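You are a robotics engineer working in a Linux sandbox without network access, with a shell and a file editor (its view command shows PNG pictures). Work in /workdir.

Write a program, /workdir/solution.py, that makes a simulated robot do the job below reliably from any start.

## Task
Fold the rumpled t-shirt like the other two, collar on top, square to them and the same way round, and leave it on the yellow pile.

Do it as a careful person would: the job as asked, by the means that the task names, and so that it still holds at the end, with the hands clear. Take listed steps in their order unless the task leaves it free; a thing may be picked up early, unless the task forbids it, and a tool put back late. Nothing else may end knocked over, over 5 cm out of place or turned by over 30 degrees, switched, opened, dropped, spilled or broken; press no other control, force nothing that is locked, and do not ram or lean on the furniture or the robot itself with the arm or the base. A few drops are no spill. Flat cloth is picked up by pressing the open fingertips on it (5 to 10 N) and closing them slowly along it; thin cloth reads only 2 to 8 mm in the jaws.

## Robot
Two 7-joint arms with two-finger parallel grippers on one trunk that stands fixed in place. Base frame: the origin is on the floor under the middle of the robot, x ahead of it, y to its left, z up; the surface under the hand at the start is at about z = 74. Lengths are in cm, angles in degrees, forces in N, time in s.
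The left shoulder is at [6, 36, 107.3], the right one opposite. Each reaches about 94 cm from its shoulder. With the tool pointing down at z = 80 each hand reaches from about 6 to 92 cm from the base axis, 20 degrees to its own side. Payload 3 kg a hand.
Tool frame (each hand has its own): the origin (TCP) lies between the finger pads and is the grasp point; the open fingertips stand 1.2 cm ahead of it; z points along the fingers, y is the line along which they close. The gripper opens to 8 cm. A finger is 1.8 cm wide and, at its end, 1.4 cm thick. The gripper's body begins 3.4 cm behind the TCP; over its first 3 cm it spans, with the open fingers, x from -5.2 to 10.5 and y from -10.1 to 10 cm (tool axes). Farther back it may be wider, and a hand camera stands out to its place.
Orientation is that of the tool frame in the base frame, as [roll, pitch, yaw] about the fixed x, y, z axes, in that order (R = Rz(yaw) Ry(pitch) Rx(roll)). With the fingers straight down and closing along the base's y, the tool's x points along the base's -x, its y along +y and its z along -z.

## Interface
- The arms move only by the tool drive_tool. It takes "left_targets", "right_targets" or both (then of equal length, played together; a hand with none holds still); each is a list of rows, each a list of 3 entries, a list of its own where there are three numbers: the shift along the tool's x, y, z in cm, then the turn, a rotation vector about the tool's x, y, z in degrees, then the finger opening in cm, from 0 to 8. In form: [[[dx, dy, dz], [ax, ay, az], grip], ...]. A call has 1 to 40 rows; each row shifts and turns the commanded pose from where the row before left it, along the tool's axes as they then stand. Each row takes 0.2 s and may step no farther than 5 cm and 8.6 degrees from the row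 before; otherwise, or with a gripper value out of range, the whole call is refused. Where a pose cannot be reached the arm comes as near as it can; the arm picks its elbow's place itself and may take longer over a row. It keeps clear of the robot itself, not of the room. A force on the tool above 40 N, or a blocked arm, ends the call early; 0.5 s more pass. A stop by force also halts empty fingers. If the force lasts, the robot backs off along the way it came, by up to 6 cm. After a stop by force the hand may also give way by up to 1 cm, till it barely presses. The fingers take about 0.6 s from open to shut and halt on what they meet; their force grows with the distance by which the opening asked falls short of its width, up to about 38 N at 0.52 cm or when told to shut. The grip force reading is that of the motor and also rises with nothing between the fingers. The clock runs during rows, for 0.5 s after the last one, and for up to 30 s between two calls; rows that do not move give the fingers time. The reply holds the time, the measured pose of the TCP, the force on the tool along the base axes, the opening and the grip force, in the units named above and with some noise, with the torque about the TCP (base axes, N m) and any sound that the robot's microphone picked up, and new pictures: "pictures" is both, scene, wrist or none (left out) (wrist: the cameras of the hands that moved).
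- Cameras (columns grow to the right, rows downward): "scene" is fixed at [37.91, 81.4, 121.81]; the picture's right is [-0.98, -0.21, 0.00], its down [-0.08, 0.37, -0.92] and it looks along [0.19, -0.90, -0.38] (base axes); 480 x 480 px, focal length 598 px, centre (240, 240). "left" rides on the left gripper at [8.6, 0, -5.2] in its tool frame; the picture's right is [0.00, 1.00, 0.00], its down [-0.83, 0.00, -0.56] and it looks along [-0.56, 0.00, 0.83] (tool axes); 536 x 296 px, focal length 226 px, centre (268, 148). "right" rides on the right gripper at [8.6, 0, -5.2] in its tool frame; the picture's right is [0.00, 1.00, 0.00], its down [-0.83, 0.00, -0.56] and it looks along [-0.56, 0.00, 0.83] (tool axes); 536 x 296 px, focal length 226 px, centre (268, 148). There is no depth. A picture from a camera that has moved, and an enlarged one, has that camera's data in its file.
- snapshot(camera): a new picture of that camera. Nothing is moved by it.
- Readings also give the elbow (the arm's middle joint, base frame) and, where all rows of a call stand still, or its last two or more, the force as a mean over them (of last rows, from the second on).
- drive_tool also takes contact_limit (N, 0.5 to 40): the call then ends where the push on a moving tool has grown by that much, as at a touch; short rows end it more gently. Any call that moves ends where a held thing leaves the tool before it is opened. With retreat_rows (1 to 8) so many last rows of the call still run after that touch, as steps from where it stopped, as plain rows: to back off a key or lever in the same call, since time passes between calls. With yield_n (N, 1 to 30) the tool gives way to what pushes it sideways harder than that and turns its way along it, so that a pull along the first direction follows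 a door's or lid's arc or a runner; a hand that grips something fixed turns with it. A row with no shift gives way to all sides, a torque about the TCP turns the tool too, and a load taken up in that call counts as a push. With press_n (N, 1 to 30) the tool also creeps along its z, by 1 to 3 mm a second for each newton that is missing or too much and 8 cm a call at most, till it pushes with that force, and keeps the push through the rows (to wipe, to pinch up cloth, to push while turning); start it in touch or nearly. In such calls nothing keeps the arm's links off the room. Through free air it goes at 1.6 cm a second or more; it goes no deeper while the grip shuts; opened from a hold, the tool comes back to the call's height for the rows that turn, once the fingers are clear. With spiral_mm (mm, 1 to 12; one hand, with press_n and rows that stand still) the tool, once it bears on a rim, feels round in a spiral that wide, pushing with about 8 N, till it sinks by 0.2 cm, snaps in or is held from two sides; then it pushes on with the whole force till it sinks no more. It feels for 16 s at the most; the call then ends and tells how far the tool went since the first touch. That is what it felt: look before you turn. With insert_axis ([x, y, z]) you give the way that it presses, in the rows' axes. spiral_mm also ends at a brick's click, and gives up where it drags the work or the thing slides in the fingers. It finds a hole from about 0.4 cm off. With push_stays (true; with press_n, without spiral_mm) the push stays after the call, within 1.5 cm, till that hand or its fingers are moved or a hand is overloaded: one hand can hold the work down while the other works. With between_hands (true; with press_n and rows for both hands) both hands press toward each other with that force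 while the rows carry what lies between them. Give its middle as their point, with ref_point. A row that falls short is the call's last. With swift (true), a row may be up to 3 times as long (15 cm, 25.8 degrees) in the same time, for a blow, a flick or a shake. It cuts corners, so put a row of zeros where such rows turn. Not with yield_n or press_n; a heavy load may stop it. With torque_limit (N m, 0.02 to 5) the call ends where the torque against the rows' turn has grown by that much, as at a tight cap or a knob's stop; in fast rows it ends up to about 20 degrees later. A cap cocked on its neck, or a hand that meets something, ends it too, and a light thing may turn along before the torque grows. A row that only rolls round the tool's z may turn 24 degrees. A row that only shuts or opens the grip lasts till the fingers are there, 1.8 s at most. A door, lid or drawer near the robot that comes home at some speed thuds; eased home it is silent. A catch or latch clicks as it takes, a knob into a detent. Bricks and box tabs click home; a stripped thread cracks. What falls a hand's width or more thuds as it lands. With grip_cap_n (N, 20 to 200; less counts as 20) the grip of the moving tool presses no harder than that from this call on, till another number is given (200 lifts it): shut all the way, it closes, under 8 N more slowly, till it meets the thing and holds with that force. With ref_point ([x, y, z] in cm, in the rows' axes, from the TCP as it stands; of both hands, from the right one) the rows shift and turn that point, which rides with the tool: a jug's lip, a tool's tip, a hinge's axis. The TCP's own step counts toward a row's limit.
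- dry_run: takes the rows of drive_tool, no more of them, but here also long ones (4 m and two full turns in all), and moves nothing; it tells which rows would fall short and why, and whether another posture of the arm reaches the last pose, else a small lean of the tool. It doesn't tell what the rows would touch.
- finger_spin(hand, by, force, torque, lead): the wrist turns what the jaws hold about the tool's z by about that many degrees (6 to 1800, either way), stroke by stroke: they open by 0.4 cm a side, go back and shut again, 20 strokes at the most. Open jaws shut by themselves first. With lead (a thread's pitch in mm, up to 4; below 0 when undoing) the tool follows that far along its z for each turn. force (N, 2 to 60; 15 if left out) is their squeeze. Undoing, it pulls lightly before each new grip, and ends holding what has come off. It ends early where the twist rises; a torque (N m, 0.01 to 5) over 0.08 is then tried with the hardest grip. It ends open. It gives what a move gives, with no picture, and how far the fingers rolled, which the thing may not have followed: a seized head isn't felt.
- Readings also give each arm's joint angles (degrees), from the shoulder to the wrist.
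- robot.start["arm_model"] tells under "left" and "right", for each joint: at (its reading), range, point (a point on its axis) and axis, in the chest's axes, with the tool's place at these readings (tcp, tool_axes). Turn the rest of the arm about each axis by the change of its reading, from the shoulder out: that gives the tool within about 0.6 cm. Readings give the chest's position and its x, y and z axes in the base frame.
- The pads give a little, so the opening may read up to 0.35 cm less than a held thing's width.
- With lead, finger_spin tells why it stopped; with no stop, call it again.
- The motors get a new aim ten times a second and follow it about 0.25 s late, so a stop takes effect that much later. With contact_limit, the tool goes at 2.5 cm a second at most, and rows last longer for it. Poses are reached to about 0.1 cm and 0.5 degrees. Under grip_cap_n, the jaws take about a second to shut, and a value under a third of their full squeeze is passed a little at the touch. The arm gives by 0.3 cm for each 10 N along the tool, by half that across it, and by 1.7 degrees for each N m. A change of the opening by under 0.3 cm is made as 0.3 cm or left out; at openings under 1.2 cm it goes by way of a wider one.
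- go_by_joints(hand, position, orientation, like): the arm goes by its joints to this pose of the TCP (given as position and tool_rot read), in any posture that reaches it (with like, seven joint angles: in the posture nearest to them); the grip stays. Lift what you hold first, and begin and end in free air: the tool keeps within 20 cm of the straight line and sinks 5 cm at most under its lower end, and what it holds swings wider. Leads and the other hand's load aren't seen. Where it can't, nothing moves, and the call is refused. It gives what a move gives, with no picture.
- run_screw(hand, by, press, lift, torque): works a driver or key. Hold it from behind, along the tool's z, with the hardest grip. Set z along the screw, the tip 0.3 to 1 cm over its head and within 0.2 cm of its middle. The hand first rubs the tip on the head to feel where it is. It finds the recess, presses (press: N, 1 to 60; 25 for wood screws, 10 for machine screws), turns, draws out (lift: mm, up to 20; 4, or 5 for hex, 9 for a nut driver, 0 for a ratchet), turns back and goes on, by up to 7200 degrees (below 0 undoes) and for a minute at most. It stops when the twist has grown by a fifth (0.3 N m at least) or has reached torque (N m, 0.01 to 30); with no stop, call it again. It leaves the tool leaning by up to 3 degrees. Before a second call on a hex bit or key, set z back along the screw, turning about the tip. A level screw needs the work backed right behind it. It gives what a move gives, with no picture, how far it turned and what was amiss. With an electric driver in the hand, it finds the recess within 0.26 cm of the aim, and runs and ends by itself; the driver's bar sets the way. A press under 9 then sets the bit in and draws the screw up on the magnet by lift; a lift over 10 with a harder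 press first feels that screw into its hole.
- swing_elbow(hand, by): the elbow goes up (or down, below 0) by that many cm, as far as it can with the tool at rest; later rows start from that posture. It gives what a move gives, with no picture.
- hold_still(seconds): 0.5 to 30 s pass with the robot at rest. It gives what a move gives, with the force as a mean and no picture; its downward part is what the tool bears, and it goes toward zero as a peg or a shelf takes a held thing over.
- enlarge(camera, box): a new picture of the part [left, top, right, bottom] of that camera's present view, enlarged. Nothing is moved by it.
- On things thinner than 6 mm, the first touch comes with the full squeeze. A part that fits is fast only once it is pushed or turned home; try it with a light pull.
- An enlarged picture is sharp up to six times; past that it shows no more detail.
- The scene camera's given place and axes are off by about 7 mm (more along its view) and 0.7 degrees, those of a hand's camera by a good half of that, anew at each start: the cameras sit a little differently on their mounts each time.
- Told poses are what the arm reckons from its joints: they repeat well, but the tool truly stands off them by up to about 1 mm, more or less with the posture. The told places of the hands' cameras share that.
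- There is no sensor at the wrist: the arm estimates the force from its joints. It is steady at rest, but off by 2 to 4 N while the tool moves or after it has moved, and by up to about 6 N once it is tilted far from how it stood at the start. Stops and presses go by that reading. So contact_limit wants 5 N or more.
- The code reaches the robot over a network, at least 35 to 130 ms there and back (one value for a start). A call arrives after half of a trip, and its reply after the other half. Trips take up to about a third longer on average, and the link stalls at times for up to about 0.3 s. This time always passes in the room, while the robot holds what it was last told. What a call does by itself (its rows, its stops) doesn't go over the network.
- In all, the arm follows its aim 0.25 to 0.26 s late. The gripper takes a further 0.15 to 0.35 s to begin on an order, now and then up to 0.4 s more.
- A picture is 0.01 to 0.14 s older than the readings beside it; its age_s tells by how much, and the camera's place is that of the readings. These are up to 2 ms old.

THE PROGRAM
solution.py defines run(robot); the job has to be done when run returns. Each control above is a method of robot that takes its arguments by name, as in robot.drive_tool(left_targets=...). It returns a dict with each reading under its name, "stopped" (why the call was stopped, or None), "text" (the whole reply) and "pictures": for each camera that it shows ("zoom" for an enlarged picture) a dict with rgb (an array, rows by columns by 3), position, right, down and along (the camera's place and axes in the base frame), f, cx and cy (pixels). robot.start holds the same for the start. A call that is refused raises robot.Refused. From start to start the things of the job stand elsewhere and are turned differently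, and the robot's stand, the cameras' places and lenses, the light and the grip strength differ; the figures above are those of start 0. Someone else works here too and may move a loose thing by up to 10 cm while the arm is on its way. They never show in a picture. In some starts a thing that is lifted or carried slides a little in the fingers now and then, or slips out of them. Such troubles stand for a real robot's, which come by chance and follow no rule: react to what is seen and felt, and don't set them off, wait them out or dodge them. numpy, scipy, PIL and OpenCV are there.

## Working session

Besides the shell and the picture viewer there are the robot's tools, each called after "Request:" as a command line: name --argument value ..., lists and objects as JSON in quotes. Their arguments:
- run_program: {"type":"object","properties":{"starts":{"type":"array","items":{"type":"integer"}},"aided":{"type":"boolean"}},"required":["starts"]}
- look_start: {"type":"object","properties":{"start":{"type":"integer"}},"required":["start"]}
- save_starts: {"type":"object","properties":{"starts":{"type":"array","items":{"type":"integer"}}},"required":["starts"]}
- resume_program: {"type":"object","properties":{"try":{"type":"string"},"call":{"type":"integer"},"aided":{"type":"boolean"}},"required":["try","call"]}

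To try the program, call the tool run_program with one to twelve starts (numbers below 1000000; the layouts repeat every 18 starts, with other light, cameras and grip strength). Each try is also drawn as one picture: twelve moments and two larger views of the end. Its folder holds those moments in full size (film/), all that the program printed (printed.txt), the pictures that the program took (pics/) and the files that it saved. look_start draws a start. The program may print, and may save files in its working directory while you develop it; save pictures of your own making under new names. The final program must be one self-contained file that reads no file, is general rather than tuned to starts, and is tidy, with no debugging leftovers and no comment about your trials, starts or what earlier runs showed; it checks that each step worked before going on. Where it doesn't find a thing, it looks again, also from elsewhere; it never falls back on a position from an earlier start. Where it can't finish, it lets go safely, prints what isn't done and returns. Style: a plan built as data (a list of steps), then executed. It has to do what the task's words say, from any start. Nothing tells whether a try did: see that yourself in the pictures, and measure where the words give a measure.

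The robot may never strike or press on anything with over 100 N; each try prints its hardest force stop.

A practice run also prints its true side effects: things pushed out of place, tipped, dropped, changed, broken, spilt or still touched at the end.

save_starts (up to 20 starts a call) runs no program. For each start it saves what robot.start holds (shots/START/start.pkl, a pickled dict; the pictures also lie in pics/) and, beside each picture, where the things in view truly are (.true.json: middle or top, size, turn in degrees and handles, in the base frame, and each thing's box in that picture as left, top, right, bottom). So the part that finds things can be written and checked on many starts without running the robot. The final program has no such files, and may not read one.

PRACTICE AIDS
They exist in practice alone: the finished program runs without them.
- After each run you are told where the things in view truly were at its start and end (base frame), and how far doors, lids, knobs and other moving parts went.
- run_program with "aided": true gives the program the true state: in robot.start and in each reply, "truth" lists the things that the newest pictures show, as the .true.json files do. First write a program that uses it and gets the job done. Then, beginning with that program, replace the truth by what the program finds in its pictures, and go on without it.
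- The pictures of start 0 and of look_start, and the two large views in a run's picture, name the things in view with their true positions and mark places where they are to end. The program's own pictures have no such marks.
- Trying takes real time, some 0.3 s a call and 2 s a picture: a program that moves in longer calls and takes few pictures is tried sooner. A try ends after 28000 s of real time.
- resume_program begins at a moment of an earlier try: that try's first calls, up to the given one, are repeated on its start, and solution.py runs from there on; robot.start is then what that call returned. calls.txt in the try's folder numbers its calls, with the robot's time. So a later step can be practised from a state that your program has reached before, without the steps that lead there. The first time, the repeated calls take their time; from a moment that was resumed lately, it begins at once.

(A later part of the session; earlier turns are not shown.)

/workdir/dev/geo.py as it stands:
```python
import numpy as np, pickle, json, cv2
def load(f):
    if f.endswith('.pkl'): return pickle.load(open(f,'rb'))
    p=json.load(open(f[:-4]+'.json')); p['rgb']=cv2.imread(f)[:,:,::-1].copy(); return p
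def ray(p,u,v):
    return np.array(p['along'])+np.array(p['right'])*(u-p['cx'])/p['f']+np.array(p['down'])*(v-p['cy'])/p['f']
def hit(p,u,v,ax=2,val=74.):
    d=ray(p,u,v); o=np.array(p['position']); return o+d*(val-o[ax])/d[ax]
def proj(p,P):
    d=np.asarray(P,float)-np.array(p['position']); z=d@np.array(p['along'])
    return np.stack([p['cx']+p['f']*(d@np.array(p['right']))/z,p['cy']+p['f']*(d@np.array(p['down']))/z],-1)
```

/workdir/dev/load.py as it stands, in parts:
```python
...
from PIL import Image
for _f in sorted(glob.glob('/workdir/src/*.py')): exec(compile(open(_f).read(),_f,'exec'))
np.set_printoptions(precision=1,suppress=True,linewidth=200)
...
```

```bash
cd /workdir && sed -i "s#^for _f in sorted(glob.glob('/workdir/src/\*.py'))#for _f in sorted(glob.glob(os.environ.get('SRC','/workdir/src/*.py')))#" dev/load.py && for L in 3 15 0; do SRC=/workdir/solution.py python3 dev/mock.py $L; done; cp -r src old/src_v9; cp solution.py old/final_1.py; sed -n 700,1010p solution.py
```

```text
The shirt lies folded on the pile.
sim time 189
The shirt lies folded on the pile.
sim time 223
The shirt lies folded on the pile.
sim time 191
    for holds in [*filter(ends_face_down, by_shoulders), *by_side]:
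        return holds, False
    for holds in by_hem + by_shoulders:
        return holds, True
    raise Undone("the shirt offers no good hold")


# ---------------------------------------------------------------- the job

PILE_TOP = 4.2     # height of the pile
SPLAY = 9          # hands that work close together lean apart by this angle
WIDE_SPLAY = 15    # the same where the arms come close as well
DIAGONAL = 48.4    # a shirt that hangs longer than this is held by a hem corner and a cuff
CORNER = 2.0       # the shirt is held this far from its sides
BULGE = 0.65       # a fold stands out this far beyond its line
HIGH_REACH = 88.5  # from a shoulder to the leaning fingers, at the height of the shoulder
LOW_REACH = 86.0   # the same just over the pile
HEADROOM = 29.5    # the fingers rise no higher over the back half of the table


class Job:
    def __init__(self, robot):
        self.arms = Arms(robot)
        self.near = self.right = self.left = None        # edges of the table
        self.pile = self.pile_size = self.collar = None  # frame and size of the pile, and where its collar lies in it
        self.pile_home = None                            # where the pile lay, if it had to be fetched
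        self.away = self.free = self.bench = None        # side and span of the free table, and where to fold on it
        self.middle = self.sight = self.shirt = None     # where the shirt is, its last picture, its frame when flat
        self.first = self.half_width = self.line = None  # the side folded first, how far in, the second fold's line
        self.folded = self.length = self.width = None    # far end and size of the folded shirt
        self.was_over_pile = False

    # ---- looking

    def table_view(self, view, height, cell=0.2, around=None, radius=16):
        """A picture as a map of the table: grid, colours, cloth, and the cells of the table top that are in view."""
        low, high = vec(self.near - 3, self.right + 1), vec(self.near + 68, self.left + 3)
        if around is not None:
            low, high = np.maximum(low, around - radius), np.minimum(high, around + radius)
        grid = Grid(low, high, cell)
        rgb, seen = view.rectify(grid.xy, TABLE + height)
        seen &= (grid.xy[..., 0] > self.near + 0.5) & (grid.xy[..., 1] < self.left - 0.5)
        return grid, rgb, cloth_mask(rgb, seen), seen

    def shirt_in(self, view, height=0.5, **where):
        """The cloth in a picture that is not the pile."""
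        grid, rgb, cloth, seen = self.table_view(view, height, **where)
        pile = self.pile.world(corners(self.pile_size + 2.5))
        shade = [view.origin[:2] + (pile - view.origin[:2]) * (view.origin[2] - TABLE - height) / (view.origin[2] - TABLE - z)
                 for z in (0, PILE_TOP)]
        seen &= ~grid.fill(cv2.convexHull(np.float32(np.vstack(shade)))[:, 0])
        blobs = grid.blobs(cloth & seen)
        if not blobs:
            raise Undone("the shirt is not in view")
        return Sight(view, grid, rgb, blobs[0], seen)

    def pile_distance(self, points):
        return (np.abs(self.pile.local(points)) - self.pile_size / 2).max(-1)

    def survey(self):
        """Finds the edges of the table, the pile and the shirt, from further places if one of them does not show."""
        if self.pile_is_away():
            self.slide_pile(self.pile_home, 30)
        for x, y in ((42, 25), (38, 42), (47, 14)):
            self.withdraw({h: (vec(x, y * SIDE[h], TABLE + 50), tool(0, -18), OPEN) for h in HANDS})
            views = [self.arms.look(h) for h in HANDS]
            if not self.pile:
                self.near, self.right, self.left = table_edges(views)
            (grid, _, left, seen_left), (_, _, right, seen_right) = (self.table_view(view, 3.0, 0.3) for view in views)
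            cloth = np.where(seen_left & ((grid.xy[..., 1] > 0) | ~seen_right), left, right)
            bare = self.tell_pile([grid.xy[blob] for blob in grid.blobs(cloth, 200)], grid.cell)
            loose = grid.blobs(cloth & (self.pile_distance(grid.xy) > 3), 80) if self.pile else []
            if loose:
                break
        if not self.pile or not (loose or self.was_over_pile):
            raise Setback("the shirt and the pile were not both seen")
        self.middle = grid.xy[loose[0]].mean(0) if loose else self.pile.origin
        edge = self.pile.world(corners(self.pile_size))[:, 1]
        self.away = 1 if min(self.left, 45) - edge.max() > edge.min() - max(self.right, -45) else -1
        self.free = (edge.max(), self.left) if self.away > 0 else (self.right, edge.min())
        if loose and bare:
            self.find_pile()
        self.bench = min((Frame((x, y), 180) for x in np.arange(self.near + 33, self.near + 48) for y in np.arange(*self.free)),
                         key=self.awkwardness)

    def tell_pile(self, pieces, cell):
        """Takes a square piece of cloth for the pile, near its former place if it had one; returns whether there is one."""
        for points in pieces:
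            frame, size = rectangle(points)
            known = self.pile and norm(frame.origin - self.pile.origin) < 15 and np.abs(size - self.pile_size).max() < 2.5
            if len(points) * cell ** 2 > 0.87 * np.prod(size) and (known or not self.pile):
                self.pile, self.pile_size = frame, size
                return True
        return False

    def look_at_pile(self, height, beside=0):
        """A close picture of the pile, and the places that it covers at that height."""
        view = self.look_down("right" if self.pile.origin[1] < 0 else "left", self.pile.origin + vec(0, beside), 32)
        grid, _, cloth, _ = self.table_view(view, height, 0.15, self.pile.origin, 28)
        pieces = [grid.xy[blob] for blob in grid.blobs(cloth, 150)]
        if not pieces:
            raise Undone("the pile is not where it was")
        return view, min(pieces, key=lambda points: norm(points.mean(0) - self.pile.origin))

    def find_pile(self):
        """Measures the bare pile; the x of its frame points to the collar."""
        for beside in (0, 0, 6, -6):
            view, points = self.look_at_pile(3.0, beside)
            frame, size = rectangle(points)
            moved, self.pile = norm(frame.origin - self.pile.origin), frame
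            for end in (frame, Frame(frame.origin, wrap(frame.angle + 180))):
                collar = find_collar([view], end, 3.2)
                if collar is not None and moved < 4 and np.abs(size - self.pile_size).max() < 2.5:
                    self.pile, self.pile_size, self.collar = end, size, collar
                    return
        raise Undone("the collar of the pile was not seen")

    def awkwardness(self, frame):
        """How badly a place of the flat shirt suits the table, the pile, the room to draw it out and the reach of the arms."""
        rim = frame.world(densely(PATTERN, 4))
        faults = [0.6 * (self.near + 2 - rim[:, 0].min()), rim[:, 1].max() + 2 - self.left, self.right + 2 - rim[:, 1].min(),
                  4 - self.pile_distance(rim).min(), 74 - frame.origin[0]]
        faults += [norm(frame.world((u, v * SIDE[h])) - shoulder(h)[:2]) - reach
                   for h in HANDS for u, v, reach in ((2.5, -7, 80.0), (31, 23, 81.0))]
        return np.sum(np.maximum(faults, 0) ** 2) + 0.1 * norm(frame.origin - vec(74, 0))

    def spot(self, margin):
        """The y nearest to the robot's middle that has this much free table on both sides."""
        low, high = self.free[0] + margin, self.free[1] - margin
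        return float(np.clip(0, low, high)) if low < high else (low + high) / 2

    def aside(self, hand):
        """A way point out of the other hand's way."""
        return vec(61, self.spot(20) + 40 * SIDE[hand], TABLE + 21), tool(), OPEN

    def withdraw(self, goals):
        """Draws the empty hands apart, back and up, and then to {hand: way point}."""
        arms, paths = self.arms, {}
        for hand, goal in goals.items():
            x, y, z = arms.position(hand)
            clear = vec(np.clip(x - 3, 45, 58), y + 10 * SIDE[hand], max(z, TABLE + 22))
            paths[hand] = [(clear, reaching(hand, clear, arms.rotation(hand)), OPEN), goal] if z < TABLE + 30 else [(None,), goal]
        try:
            arms.travel(**paths)
        except OutOfReach:
            if min(arms.position(h)[2] for h in goals) < TABLE + 15:
                raise
            for hand, (position, rotation, opening) in goals.items():
                arms.go_by_joints(hand, position, rotation)
                arms.go(**{hand: (None, None, opening)})
        arms.unwind()

    def look_down(self, hand, point, height):
        """Takes a picture from over a point of the table."""
        place = vec(min(point[0] - 8, self.near + 18, 52), point[1], TABLE + height)
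        self.withdraw({hand: (place, reaching(hand, place, tool(0, -16)), OPEN), OTHER[hand]: self.aside(OTHER[hand])})
        return self.arms.look(hand)

    def overview(self, thickness=0.5, height=47):
        """Looks at the shirt with the hand on whose side it lies."""
        sight = self.shirt_in(self.look_down("left" if self.middle[1] > -5 else "right", self.middle, height), thickness)
        self.middle = sight.points.mean(0)
        return sight

    # ---- holding

    @staticmethod
    def over(grips, opening, heights):
        """Way points for the open fingers at some heights over {hand: (point, yaw)}; a hand leans away from
        the other one if that is close, or ahead of it."""
        paths = {}
        for hand, (point, yaw) in grips.items():
            lean = 0
            if OTHER[hand] in grips:
                other = grips[OTHER[hand]][0] - point
                lean = WIDE_SPLAY if other[0] > 1.5 * abs(other[1]) else SPLAY * (norm(other) < 20)
            rotation, short = pinching(hand, point, yaw, lean)
            if short > 0.8:
                raise Undone("the shirt lies out of reach")
            paths[hand] = [(*fingers_at(point, height, rotation), opening) for height in heights]
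        return paths

    def pinch(self, grips, height=1.5):
        """Pinches the cloth at {hand: (point, yaw)}."""
        self.arms.travel(**self.over(grips, JAWS, height + vec(13, 5, 0)))
        self.close_on_cloth({h: vec(0, 0) for h in grips}, JAWS, height)
        self.tighten(*grips)

    def aim(self, hand, point, way, yaw):
        """A grip on an edge, twisted as far as the reach needs it."""
        twist = min((0, 10, -10, 20, -20, 30, -30), key=lambda twist: max(0, pinching(hand, point + way, yaw + twist)[1]))
        return point, heading(bearing(way) + twist), yaw + twist

    @staticmethod
    def shortfall(grips):
        return max(pinching(hand, point + way, yaw)[1] for hand, (point, way, yaw) in grips.items())

    def pinch_edges(self, grips, bite, opening=4.0, height=1.5, corner=False, dip=False, spare=0):
        """Pinches up that much cloth at {hand: (point of an edge, way into the cloth, yaw)}, and a spare length more
        if the reach needs it; returns where the cloth is held."""
        arms, edges = self.arms, {}

        def inside(grips, depth):
            more = np.clip(1.4 * self.shortfall(grips), 0, spare)
            return {h: (point + (depth + more) * way, yaw) for h, (point, way, yaw) in grips.items()}

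        arms.travel(**self.over(inside(grips, bite - opening / 2), opening, height + vec(14, 6, 1)))
        for hand, (point, way, yaw) in grips.items():
            view = arms.look(hand)
            if corner:
                inward = heading(yaw)
                point = edge_near(view, point + 3 * way - CORNER * inward, inward) - 3 * way + CORNER * inward
            edges[hand] = edge_near(view, point, way), way, yaw
        arms.go(**self.over(inside(edges, bite - opening / 2), opening, [height]))
        self.close_on_cloth({h: grips[h][1] for h in grips}, opening, height, dip)
        return {h: point for h, (point, _) in inside(edges, bite).items()}

    def close_on_cloth(self, ways, opening, height, dip=False):
        """Presses the open fingers on the cloth and shuts them slowly.  The finger that a hand's way points to stays put;
        the other one dips to the table if it is to catch a thick edge."""
        arms = self.arms
        for hand in ways:
            below = arms.position(hand) - vec(0, 0, height + 1.0)
            if not arms.move(speed=2.5, options={"contact_limit": 5}, **{hand: (below,)}):
                raise Setback("the fingers met nothing")
        widths = np.r_[opening, np.linspace(opening, 1.2, 5)[1:], 0, 0, 0]
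        paths = {}
        for hand, way in ways.items():
            position, rotation = arms.position(hand), arms.rotation(hand)
            ends = position + rotation.apply([[0.9, 0, FINGERTIP], [-0.9, 0, FINGERTIP]])
            clear = ends[:, 2].min() - TABLE - 0.14
            spare = (ARM_LENGTH + 0.8 - stretch(hand, position, rotation)) / 21
            slope = max(0, min((clear - 0.25) / (opening + 1.4), 0.15, spare)) * dip
            rotation = Rotation.from_rotvec(-vec(across(way), 0) * slope) * rotation
            press = position + vec(-way * slope * FINGERTIP, -min(0.2, clear) - slope * opening / 2)
            follow = press + np.outer(opening - np.r_[opening, widths[:-1]], vec(way, slope)) / 2
            sway = rotation.apply([0.06, 0, 0])
            paths[hand] = [(follow[i] + sway * (-1) ** i, rotation, width) for i, width in enumerate(widths)]
            paths[hand].append((follow[-1] + vec(0, 0, 1.5),))
        arms.go(spin=25.0, **paths)
        self.check_hold(*ways)

    def tighten(self, *hands):
        """Shuts again the fingers that came to rest with little force."""
        for least in (10, 5):
            loose = [h for h in hands if self.arms.state[h + "_finger_force"] < least]
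            if loose:
                self.arms.go(**{h: [(None, None, self.arms.width(h) + 0.01), (None, None, 0.0)] for h in loose})
                self.check_hold(*hands)

    def check_hold(self, *hands):
        for hand in hands:
            if not self.arms.holds(hand):
                raise Setback(f"the {hand} hand does not hold the shirt")

    def let_go(self, *hands, opening=4.0, sweep=(0, 0), lean=0):
        """Opens the fingers, wipes the pleat that they held over to one side, if the reach allows it, and lifts them.
        If the hands lean to that side meanwhile, a held edge falls that way."""
        arms = self.arms
        upright = {h: arms.rotation(h) for h in hands}
        if lean:
            turn = Rotation.from_rotvec(vec(across(unit(sweep)), 0) * lean, degrees=True)
            arms.move(**{h: fingers_at(arms.fingertips(h)[:2], arms.fingertips(h)[2] - TABLE, turn * upright[h]) for h in hands})
        arms.go(**{h: (None, None, opening) for h in hands})
        paths = {h: [] for h in hands}
        for hand in hands:
            before, after = (norm(arms.position(hand)[:2] + shift - shoulder(hand)[:2]) for shift in (0, vec(sweep)))
            wipe = sweep if after < max(before, LOW_REACH - 1) else (0, 0)
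            for rise, rotation in ((0, arms.rotation(hand)), (4.5, arms.rotation(hand)), (9, upright[hand])):
                place = arms.position(hand) + vec(wipe, rise)
                paths[hand].append((place, reaching(hand, place, rotation)))
        arms.move(**paths)

    def put_down(self):
        """Leaves whatever the hands hold on the table and lifts them off it."""
        arms = self.arms
        holders = {h: arms.position(h) for h in HANDS if arms.holds(h)}
        if holders and max(position[2] for position in holders.values()) > TABLE + 12:
            for hand in set(HANDS) - set(holders):
                arms.move(**{hand: [(arms.position(hand) + vec(0, 5 * SIDE[hand], 5), None, 5.0), self.aside(hand)]})
            self.middle = vec(self.near + 22, self.spot(25))
            shift = self.middle - np.mean(list(holders.values()), 0)[:2]
            arms.move(**{h: [(vec(position[:2] + shift, z),) for z in (np.clip(position[2], TABLE + 15, TABLE + 32), TABLE + 10)]
                         for h, position in holders.items()})
        for hand in HANDS:
            arms.move(**{hand: (arms.position(hand) + vec(0, 0, 0.5),)})
        arms.move(**{h: (None, None, 5.0) for h in HANDS})
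        for hand in HANDS:
            if arms.position(hand)[2] < TABLE + 15:
                arms.move(**{hand: (arms.position(hand) + vec(-2, 0, 10),)})

    # ---- spreading the shirt

    def spread(self):
        """Hangs the shirt from one lowest point after another, till it has two opposite ends, and draws it on to the table."""
        holder = self.pick_up()
        for turn in range(5):
            length = self.take_lowest_point(holder, 7.0 if turn else 0.3)
            if turn == 4 or (turn and length > DIAGONAL):
                break
            self.arms.go(**{holder: (None, None, OPEN)})
            self.arms.travel(**{holder: (self.arms.position(holder) + vec(0, 8 * SIDE[holder], 10),)})
            holder = OTHER[holder]
        self.lay_out(length - 1.5)

    def pick_up(self):
        """Pinches the shirt well inside its outline, or lifts it off the pile; returns the hand that did."""
        hand = "left" if self.middle[1] > -12 else "right"
        on_pile = self.pile_distance(self.middle) < 0
        if on_pile:
            point, height = self.middle, PILE_TOP + 6.0
```

```bash
cd /workdir && md5sum solution.py old/final_1.py && wc -l solution.py && ls
```

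```text
42914131914d138b99a9061bfb8d715c  solution.py
42914131914d138b99a9061bfb8d715c  old/final_1.py
1416 solution.py
__pycache__
dev
old
pics
runs
shots
solution.py
src
start0
view
```

```bash
cd /workdir && sed -n 1,420p solution.py
```

```text
"""Fold a rumpled t-shirt and lay it on the pile of folded ones.  Lengths in cm, angles in degrees."""
import itertools

import cv2
import numpy as np
from scipy import ndimage, optimize
from scipy.spatial.transform import Rotation

HANDS = ("left", "right")
SIDE = {"left": 1, "right": -1}
OTHER = {"left": "right", "right": "left"}
TABLE = 74.0        # height of the table top
FINGERTIP = 1.22    # from the grasp point to the ends of the fingers
OPEN = 8.0
HELD = 0.14         # jaws that read more than this have cloth between them
ARM_LENGTH = 71.0   # shoulder to wrist, with the elbow still a little bent
ARM_FOLDED = 26.0   # the same with the elbow nearly shut


class Setback(Exception):
    """A step did not work out and is to be tried again."""


class OutOfReach(Setback):
    """An arm did not get to a pose, though nothing was in its way."""


class Undone(Setback):
    """The shirt does not lie as a step needs it, so earlier steps are to be repeated."""


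# ---------------------------------------------------------------- geometry

def vec(*values):
    return np.hstack(values).astype(float)


def norm(v):
    return float(np.linalg.norm(v))


def unit(v):
    return np.asarray(v, float) / max(norm(v), 1e-9)


def heading(angle):
    return vec(np.cos(np.radians(angle)), np.sin(np.radians(angle)))


def bearing(v):
    return float(np.degrees(np.arctan2(v[1], v[0])))


def across(v):
    return vec(-v[1], v[0])


def wrap(angle):
    return (angle + 180) % 360 - 180


class Frame:
    """Plane coordinates: along a direction, and to the left of it."""

    def __init__(self, origin, angle):
        self.origin, self.angle = vec(origin), angle
        self.axes = np.array([heading(angle), heading(angle + 90)])

    def world(self, points):
        return self.origin + np.asarray(points, float) @ self.axes

    def local(self, points):
        return (np.asarray(points, float) - self.origin) @ self.axes.T


def about_z(angle):
    return Rotation.from_euler("z", angle, degrees=True)


def tool(yaw=0.0, tilt=0.0, roll=0.0):
    """Fingers down, camera looking toward yaw; tilt swings the fingers that way, roll to the left of it."""
    return Rotation.from_euler("ZYX", [yaw, -tilt, roll], degrees=True) * Rotation.from_euler("y", 180, degrees=True)


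def shoulder(hand):
    return vec(6, 36 * SIDE[hand], 107.3)


def stretch(hand, position, rotation):
    """Distance from the shoulder to the wrist at a pose of the tool."""
    axis = rotation.apply([0, 0, 1])
    arm = position - 20.7 * axis - shoulder(hand)
    along = arm @ axis
    return float(np.hypot(along, norm(arm - along * axis) - 8.8))


def yaw_of(hand, position, rotation):
    """The yaw of a pose, counted the way round that the wrist can turn."""
    middle = easy_yaw(hand, position)
    return middle + wrap(bearing(rotation.apply([0, 1, 0])) - 90 - middle)


def easy_yaw(hand, position):
    """The yaw at which the wrist is in the middle of its range."""
    return bearing(position[:2] - shoulder(hand)[:2]) - 45 * SIDE[hand]


def reaching(hand, position, rotation):
    """The rotation, leant away from the shoulder or toward it as far as it takes to reach the position."""
    axis = vec(-across(unit(position[:2] - shoulder(hand)[:2])), 0)
    for lean in np.arange(0, 62, 2) * np.sign(stretch(hand, position, rotation) - ARM_FOLDED):
        leant = Rotation.from_rotvec(axis * lean, degrees=True) * rotation
        if ARM_FOLDED <= stretch(hand, position, leant) <= ARM_LENGTH:
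            break
    return leant


def fingers_at(point, height, rotation):
    """The pose that has the ends of the fingers at that height over a point of the table."""
    return vec(point, TABLE + height) - rotation.apply([0, 0, FINGERTIP]), rotation


def carrying(hand, point, yaw, height, lean=(0, 0)):
    """A pose for moving held cloth; the fingers lean so many degrees along x and y, and more if the reach needs it."""
    rotation = Rotation.from_rotvec(-vec(across(lean), 0), degrees=True) * tool(yaw)
    return fingers_at(point, height, reaching(hand, vec(point, TABLE + max(height, 6) + FINGERTIP), rotation))


def pinching(hand, point, yaw, least=0):
    """The rotation for a pinch, which keeps the ends of both fingers level, and by how much it falls short."""
    away = heading(yaw) @ (point - shoulder(hand)[:2]) > 0
    for tilt in range(least, 25, 3) if away else range(least, -34, -3):
        rotation = tool(yaw, tilt)
        short = stretch(hand, *fingers_at(point, 0, rotation)) - ARM_LENGTH
        if short < 0:
            break
    return rotation, short if abs(wrap(yaw - easy_yaw(hand, point))) < 155 else 99.0


# ---------------------------------------------------------------- arms

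class Arms:
    """Moves the hands through way points (position, rotation, opening); None keeps a value."""

    def __init__(self, robot):
        self.robot = robot
        self.state = dict(robot.start)
        self.opening = {h: 0.0 if self.width(h) < 1.5 else min(OPEN, round(self.width(h), 1)) for h in HANDS}

    def position(self, hand):
        return vec(self.state[hand + "_position"])

    def rotation(self, hand):
        return Rotation.from_euler("xyz", self.state[hand + "_tool_rot"], degrees=True)

    def yaw(self, hand):
        return yaw_of(hand, self.position(hand), self.rotation(hand))

    def fingertips(self, hand):
        return self.position(hand) + self.rotation(hand).apply([0, 0, FINGERTIP])

    def width(self, hand):
        return self.state[hand + "_grip_width"]

    def holds(self, hand):
        return HELD < self.width(hand) < 3.0

    def call(self, control, **arguments):
        try:
            reply = getattr(self.robot, control)(**arguments)
        except self.robot.Refused as refusal:
            raise Setback(f"{control} was refused: {refusal}")
        self.state.update(reply)
        return reply

    def move(self, speed=24.0, spin=42.0, options=None, **paths):
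        """Plays paths of equally many way points together; returns why the move stopped, if it did."""
        paths = {h: p if isinstance(p, list) else [p] for h, p in paths.items()}
        now = {h: (self.position(h), self.rotation(h), self.opening[h]) for h in paths}
        rows = {h: [] for h in paths}
        for points in zip(*paths.values()):
            goal = {}
            for h, point in zip(paths, points):
                point = tuple(point) + (None,) * (3 - len(point))
                goal[h] = tuple(old if new is None else new for old, new in zip(now[h], point))
            swing = {h: yaw_of(h, *goal[h][:2]) - yaw_of(h, *now[h][:2]) for h in paths}
            rest = {h: (now[h][1].inv() * about_z(-swing[h]) * goal[h][1]).as_rotvec(degrees=True) for h in paths}
            seconds = max(max(norm(goal[h][0] - now[h][0]) / speed, (abs(swing[h]) + norm(rest[h])) / spin) for h in paths)
            count = max(1, int(np.ceil(seconds / 0.2 - 1e-6)))
            for h in paths:
                frames = [about_z(swing[h] * t) * now[h][1] * Rotation.from_rotvec(rest[h] * t, degrees=True)
                          for t in np.linspace(0, 1, count + 1)]
                for frame, following in zip(frames, frames[1:]):
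                    shift = frame.inv().apply(goal[h][0] - now[h][0]) / count
                    turn = (frame.inv() * following).as_rotvec(degrees=True)
                    rows[h].append([shift.tolist(), turn.tolist(), float(goal[h][2])])
            now = goal
        options = dict(options or {})
        if speed > 24.9 or spin > 42.9:
            options["swift"] = True
        for h in paths:
            self.opening[h] = now[h][2]
        for first in range(0, len(next(iter(rows.values()))), 40):
            reply = self.call("drive_tool", **{h + "_targets": rows[h][first:first + 40] for h in rows}, **options)
            if reply["stopped"]:
                return reply["stopped"]
        if "press_n" not in options and any(norm(self.position(h) - now[h][0]) > 2.0 for h in paths):
            return "out of reach"
        return None

    def go(self, **arguments):
        """A move that has to arrive."""
        stopped = self.move(**arguments)
        if stopped:
            raise Setback("a move did not arrive: " + stopped)

    def travel(self, **paths):
        """A quick move through free air; arms that get in each other's way take turns."""
        stopped = self.move(speed=50.0, spin=100.0, **paths)
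        waiting = list(paths) * 2 if stopped and "force" not in stopped else []
        while waiting and stopped:
            hand = waiting.pop(0)
            goal = paths[hand][-1] if isinstance(paths[hand], list) else paths[hand]
            if not self.move(speed=24.0, spin=42.0, **{hand: goal}):
                paths.pop(hand)
                waiting = [h for h in waiting if h != hand]
                stopped = stopped if paths else None
        if stopped:
            raise (OutOfReach if "reach" in stopped else Setback)("a move did not arrive: " + stopped)

    def swivel(self, hand):
        """How far the elbow has wandered sideways; an arm that stretches from there may run into a joint's end."""
        _, lift, twist = np.radians(self.state[hand + "_joint angles"][:3])
        return abs(32 * np.sin(lift) * np.sin(twist))

    def raise_elbows(self):
        for hand in HANDS:
            if self.swivel(hand) > 5:
                self.call("swing_elbow", hand=hand, by=15)

    def go_by_joints(self, hand, position, rotation):
        """Takes an empty hand to a pose, with its arm in an easy posture."""
        like = [SIDE[hand] * bearing((position - shoulder(hand)) * (1, -1, 1)), 0, 0, 110, 0, 80, 20]
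        orientation = rotation.as_euler("xyz", degrees=True).tolist()
        self.call("go_by_joints", hand=hand, position=position.tolist(), orientation=orientation, like=like)

    def unwind(self):
        for hand in HANDS:
            if self.swivel(hand) > 3 or abs(self.state[hand + "_joint angles"][2]) > 30:
                self.go_by_joints(hand, self.position(hand), self.rotation(hand))

    def look(self, hand):
        return View(self.call("snapshot", camera=hand)["pictures"][hand])


# ---------------------------------------------------------------- pictures

class Grid:
    """A map of a horizontal rectangle; its rows run along x, its columns along y."""

    def __init__(self, low, high, cell=0.2):
        self.low, self.cell = vec(low), cell
        axes = [np.arange(a, b, cell) for a, b in zip(low, high)]
        self.xy = np.stack(np.meshgrid(*axes, indexing="ij"), -1)
        self.shape = self.xy.shape[:2]

    def index(self, points):
        return (np.asarray(points) - self.low) / self.cell

    def fill(self, polygon):
        mask = np.zeros(self.shape, np.uint8)
        cv2.fillPoly(mask, [np.round(self.index(polygon)[:, ::-1] * 16).astype(np.int32)], 1, shift=4)
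        return mask > 0

    def sample(self, image, points):
        return ndimage.map_coordinates(image, np.moveaxis(self.index(points), -1, 0), order=1, mode="nearest")

    def depth(self, mask):
        """Signed distance from the outline of a mask, positive inside."""
        inside = ndimage.distance_transform_edt(mask)
        outside = ndimage.distance_transform_edt(~mask)
        return np.where(mask, inside - 0.5, 0.5 - outside) * self.cell

    def blobs(self, mask, least=15.0):
        """Connected parts of a mask, the largest first."""
        labels, _ = ndimage.label(mask)
        areas = np.bincount(labels.ravel())[1:] * self.cell ** 2
        return [labels == i + 1 for i in np.argsort(-areas) if areas[i] >= least]

    def outline(self, mask):
        contours, _ = cv2.findContours(mask.astype(np.uint8), cv2.RETR_EXTERNAL, cv2.CHAIN_APPROX_NONE)
        return max(contours, key=len)[:, 0, ::-1] * self.cell + self.low


class View:
    """A picture of a hand's camera."""

    def __init__(self, picture):
        self.rgb = np.asarray(picture["rgb"], np.float32)
        self.origin = vec(picture["position"])
        self.axes = np.array([picture["right"], picture["down"], picture["along"]], float)
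        self.focal = picture["f"]
        self.centre = vec(picture["cx"], picture["cy"]) - 0.5

    def project(self, points):
        local = (points - self.origin) @ self.axes.T
        return local[..., :2] / np.maximum(local[..., 2:], 1e-3) * self.focal + self.centre

    def rectify(self, places, height):
        """The colours of an array of places at that height, and which of them the open fingers leave in view."""
        pixels = self.project(np.dstack([places, np.full(places.shape[:2], height)])).astype(np.float32)
        rgb = cv2.remap(self.rgb, pixels[..., 0], pixels[..., 1], cv2.INTER_LINEAR, borderMode=cv2.BORDER_REPLICATE)
        right, down = np.moveaxis((pixels - self.centre) / self.focal, -1, 0)
        seen = np.all((pixels >= 1) & (pixels <= vec(self.rgb.shape[1::-1]) - 2), -1)
        return rgb, seen & ~((down > 0.27) & (np.abs(right) > 0.33) & (np.abs(right) < 0.1 + 1.8 * down))


class Sight:
    """The shirt on a map of the table; cells that are hidden or off the table may be cloth or not."""

    def __init__(self, view, grid, rgb, mask, seen):
        self.view, self.grid, self.rgb, self.mask = view, grid, rgb, mask
        self.points = grid.xy[mask]
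        self.depths = grid.depth(mask)
        self.room = grid.depth(mask | ~seen)
        self.clearance = grid.depth(seen)
        outline = grid.outline(mask)
        self.outline = outline[self.in_view(outline)]

    def in_view(self, points):
        return self.grid.sample(self.clearance, points) > 0.7

    def depth(self, points):
        return self.grid.sample(self.depths, np.atleast_2d(points))


def yellowness(rgb):
    """How much blue is lacking; shade hardly changes it."""
    smooth = cv2.GaussianBlur(rgb, (0, 0), 0.7) + 4
    return np.log(smooth[..., 1] / smooth[..., 2])


def cloth_mask(rgb, valid):
    """Yellow cloth with the paint spots on it, told from the bare table by its colour."""
    score = yellowness(rgb)
    if valid.sum() < 100:
        return np.zeros_like(valid)
    bare = np.percentile(score[valid], 12)
    strong = valid & (score > bare + 0.4)
    if strong.sum() < 30:
        return np.zeros_like(valid)
    plain = valid & (score < bare + 0.2)
    mask = valid & (score > np.median(score[plain]) * 0.58 + np.median(score[strong]) * 0.42)
    return ndimage.binary_opening(ndimage.binary_fill_holes(mask), iterations=1)


def table_edges(views):
    """The near, right and left edge of the table under the cloth, as long, straight and sharp steps in brightness."""
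    grid = Grid((16, -125), (80, 95), 0.4)
    xs, ys = grid.xy[:, 0, 0], grid.xy[0, :, 1]
    along, sideways, cloths, seens = [], [], [], []
    for view in views:
        rgb, seen = view.rectify(grid.xy, TABLE)
        light = np.log(rgb.mean(2) + 8)
        cloths.append(seen & (yellowness(rgb) > np.median(yellowness(rgb)[seen]) + 0.35))
        seens.append(ndimage.binary_erosion(seen, iterations=4) & (grid.depth(cloths[-1]) < -3.5))
        for steps, image, seen in ((along, light, seens[-1]), (sideways, light.T, seens[-1].T)):
            slope = ndimage.gaussian_filter(image, (1, 4), order=(1, 0))
            sharp = np.clip((slope - ndimage.median_filter(slope, (15, 1))) / 0.012, -1, 1) * seen
            steps.append(sharp * np.abs(sharp) * grid.cell)
    lengths = ndimage.maximum_filter1d(np.maximum(along, 0).sum(2), 3).sum(0) * (np.abs(xs - 39) < 18)
    near = xs[np.argmax(ndimage.uniform_filter1d(lengths, 3))]
    cloth = grid.xy[np.any(cloths, 0) & (grid.xy[..., 0] > near)]
    if lengths.max() < 80 or len(cloth) < 500:
        raise Setback("the table with the shirts was not seen")
    rows, inside = (xs > near + 1) & (xs < near + 30), np.median(cloth[:, 1])
    edges = []
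    for side in (-1, 1):
        falls = (-side * np.array(sideways)[:, :, rows].sum(2)).max(0) * (side * (ys - inside) > 0)
        ends = ys[falls > 12] if falls.max() > 12 else ys[np.any(seens, 0)[rows].sum(0) > 15][[0, -1]]
        ends = ends[side * (ends - inside) > 0]
        edges.append(side * np.min(side * ends) + 0.5 * side)
    return near, edges[0], edges[1]


def rectangle(points):
    """The least rectangle round points: a frame in its middle, with x along its length and ahead, and its size."""
    middle, (a, b), angle = cv2.minAreaRect(np.float32(points))
    return Frame(middle, wrap(2 * (angle if a > b else angle + 90)) / 2), vec(max(a, b), min(a, b))


def corners(size):
    return np.array([[1, 1], [-1, 1], [-1, -1], [1, -1]]) * size / 2


def tip_of(sight, direction, margin):
    """The most pointed place within a margin of the cloth's end in a direction, and the way from there into the cloth."""
    reach = sight.outline @ direction
    ends = sight.outline[reach > reach.max() - margin]
    around = np.linalg.norm(ends[:, None] - sight.points[::3], axis=2) < 10
    tip = ends[np.argmin(around.mean(1) - 0.0015 * ends @ direction)]
    return tip, unit(sight.points[np.linalg.norm(sight.points - tip, axis=1) < 4.5].mean(0) - tip)


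def edge_near(view, point, way, height=0.4):
    """Where the cloth begins on the line through a point, in a close view."""
    steps, offsets = np.meshgrid(np.arange(-3.5, 5.05, 0.1), np.arange(-0.7, 0.75, 0.1))
    places = point + steps[..., None] * way + offsets[..., None] * across(way)
    score = np.median(yellowness(view.rectify(places, TABLE + height)[0]), 0)
    bare, cloth = np.percentile(score[:30], 15), np.percentile(score[-45:], 85)
    if cloth - bare < 0.25:
        raise Setback("the edge of the shirt is not where it was")
    inside = score > (cloth + bare) / 2
    return point + way * steps[0, np.argmin(np.cumsum(inside - 0.5))]


def hanging_length(view, grip):
    """How far the cloth hangs below a grip, seen from the side."""
    sideways = vec(across(unit(grip[:2] - view.origin[:2])), 0)
    drops, shifts = np.meshgrid(np.arange(5, grip[2] - TABLE + 3, 0.25), np.arange(-14, 14, 0.25), indexing="ij")
```

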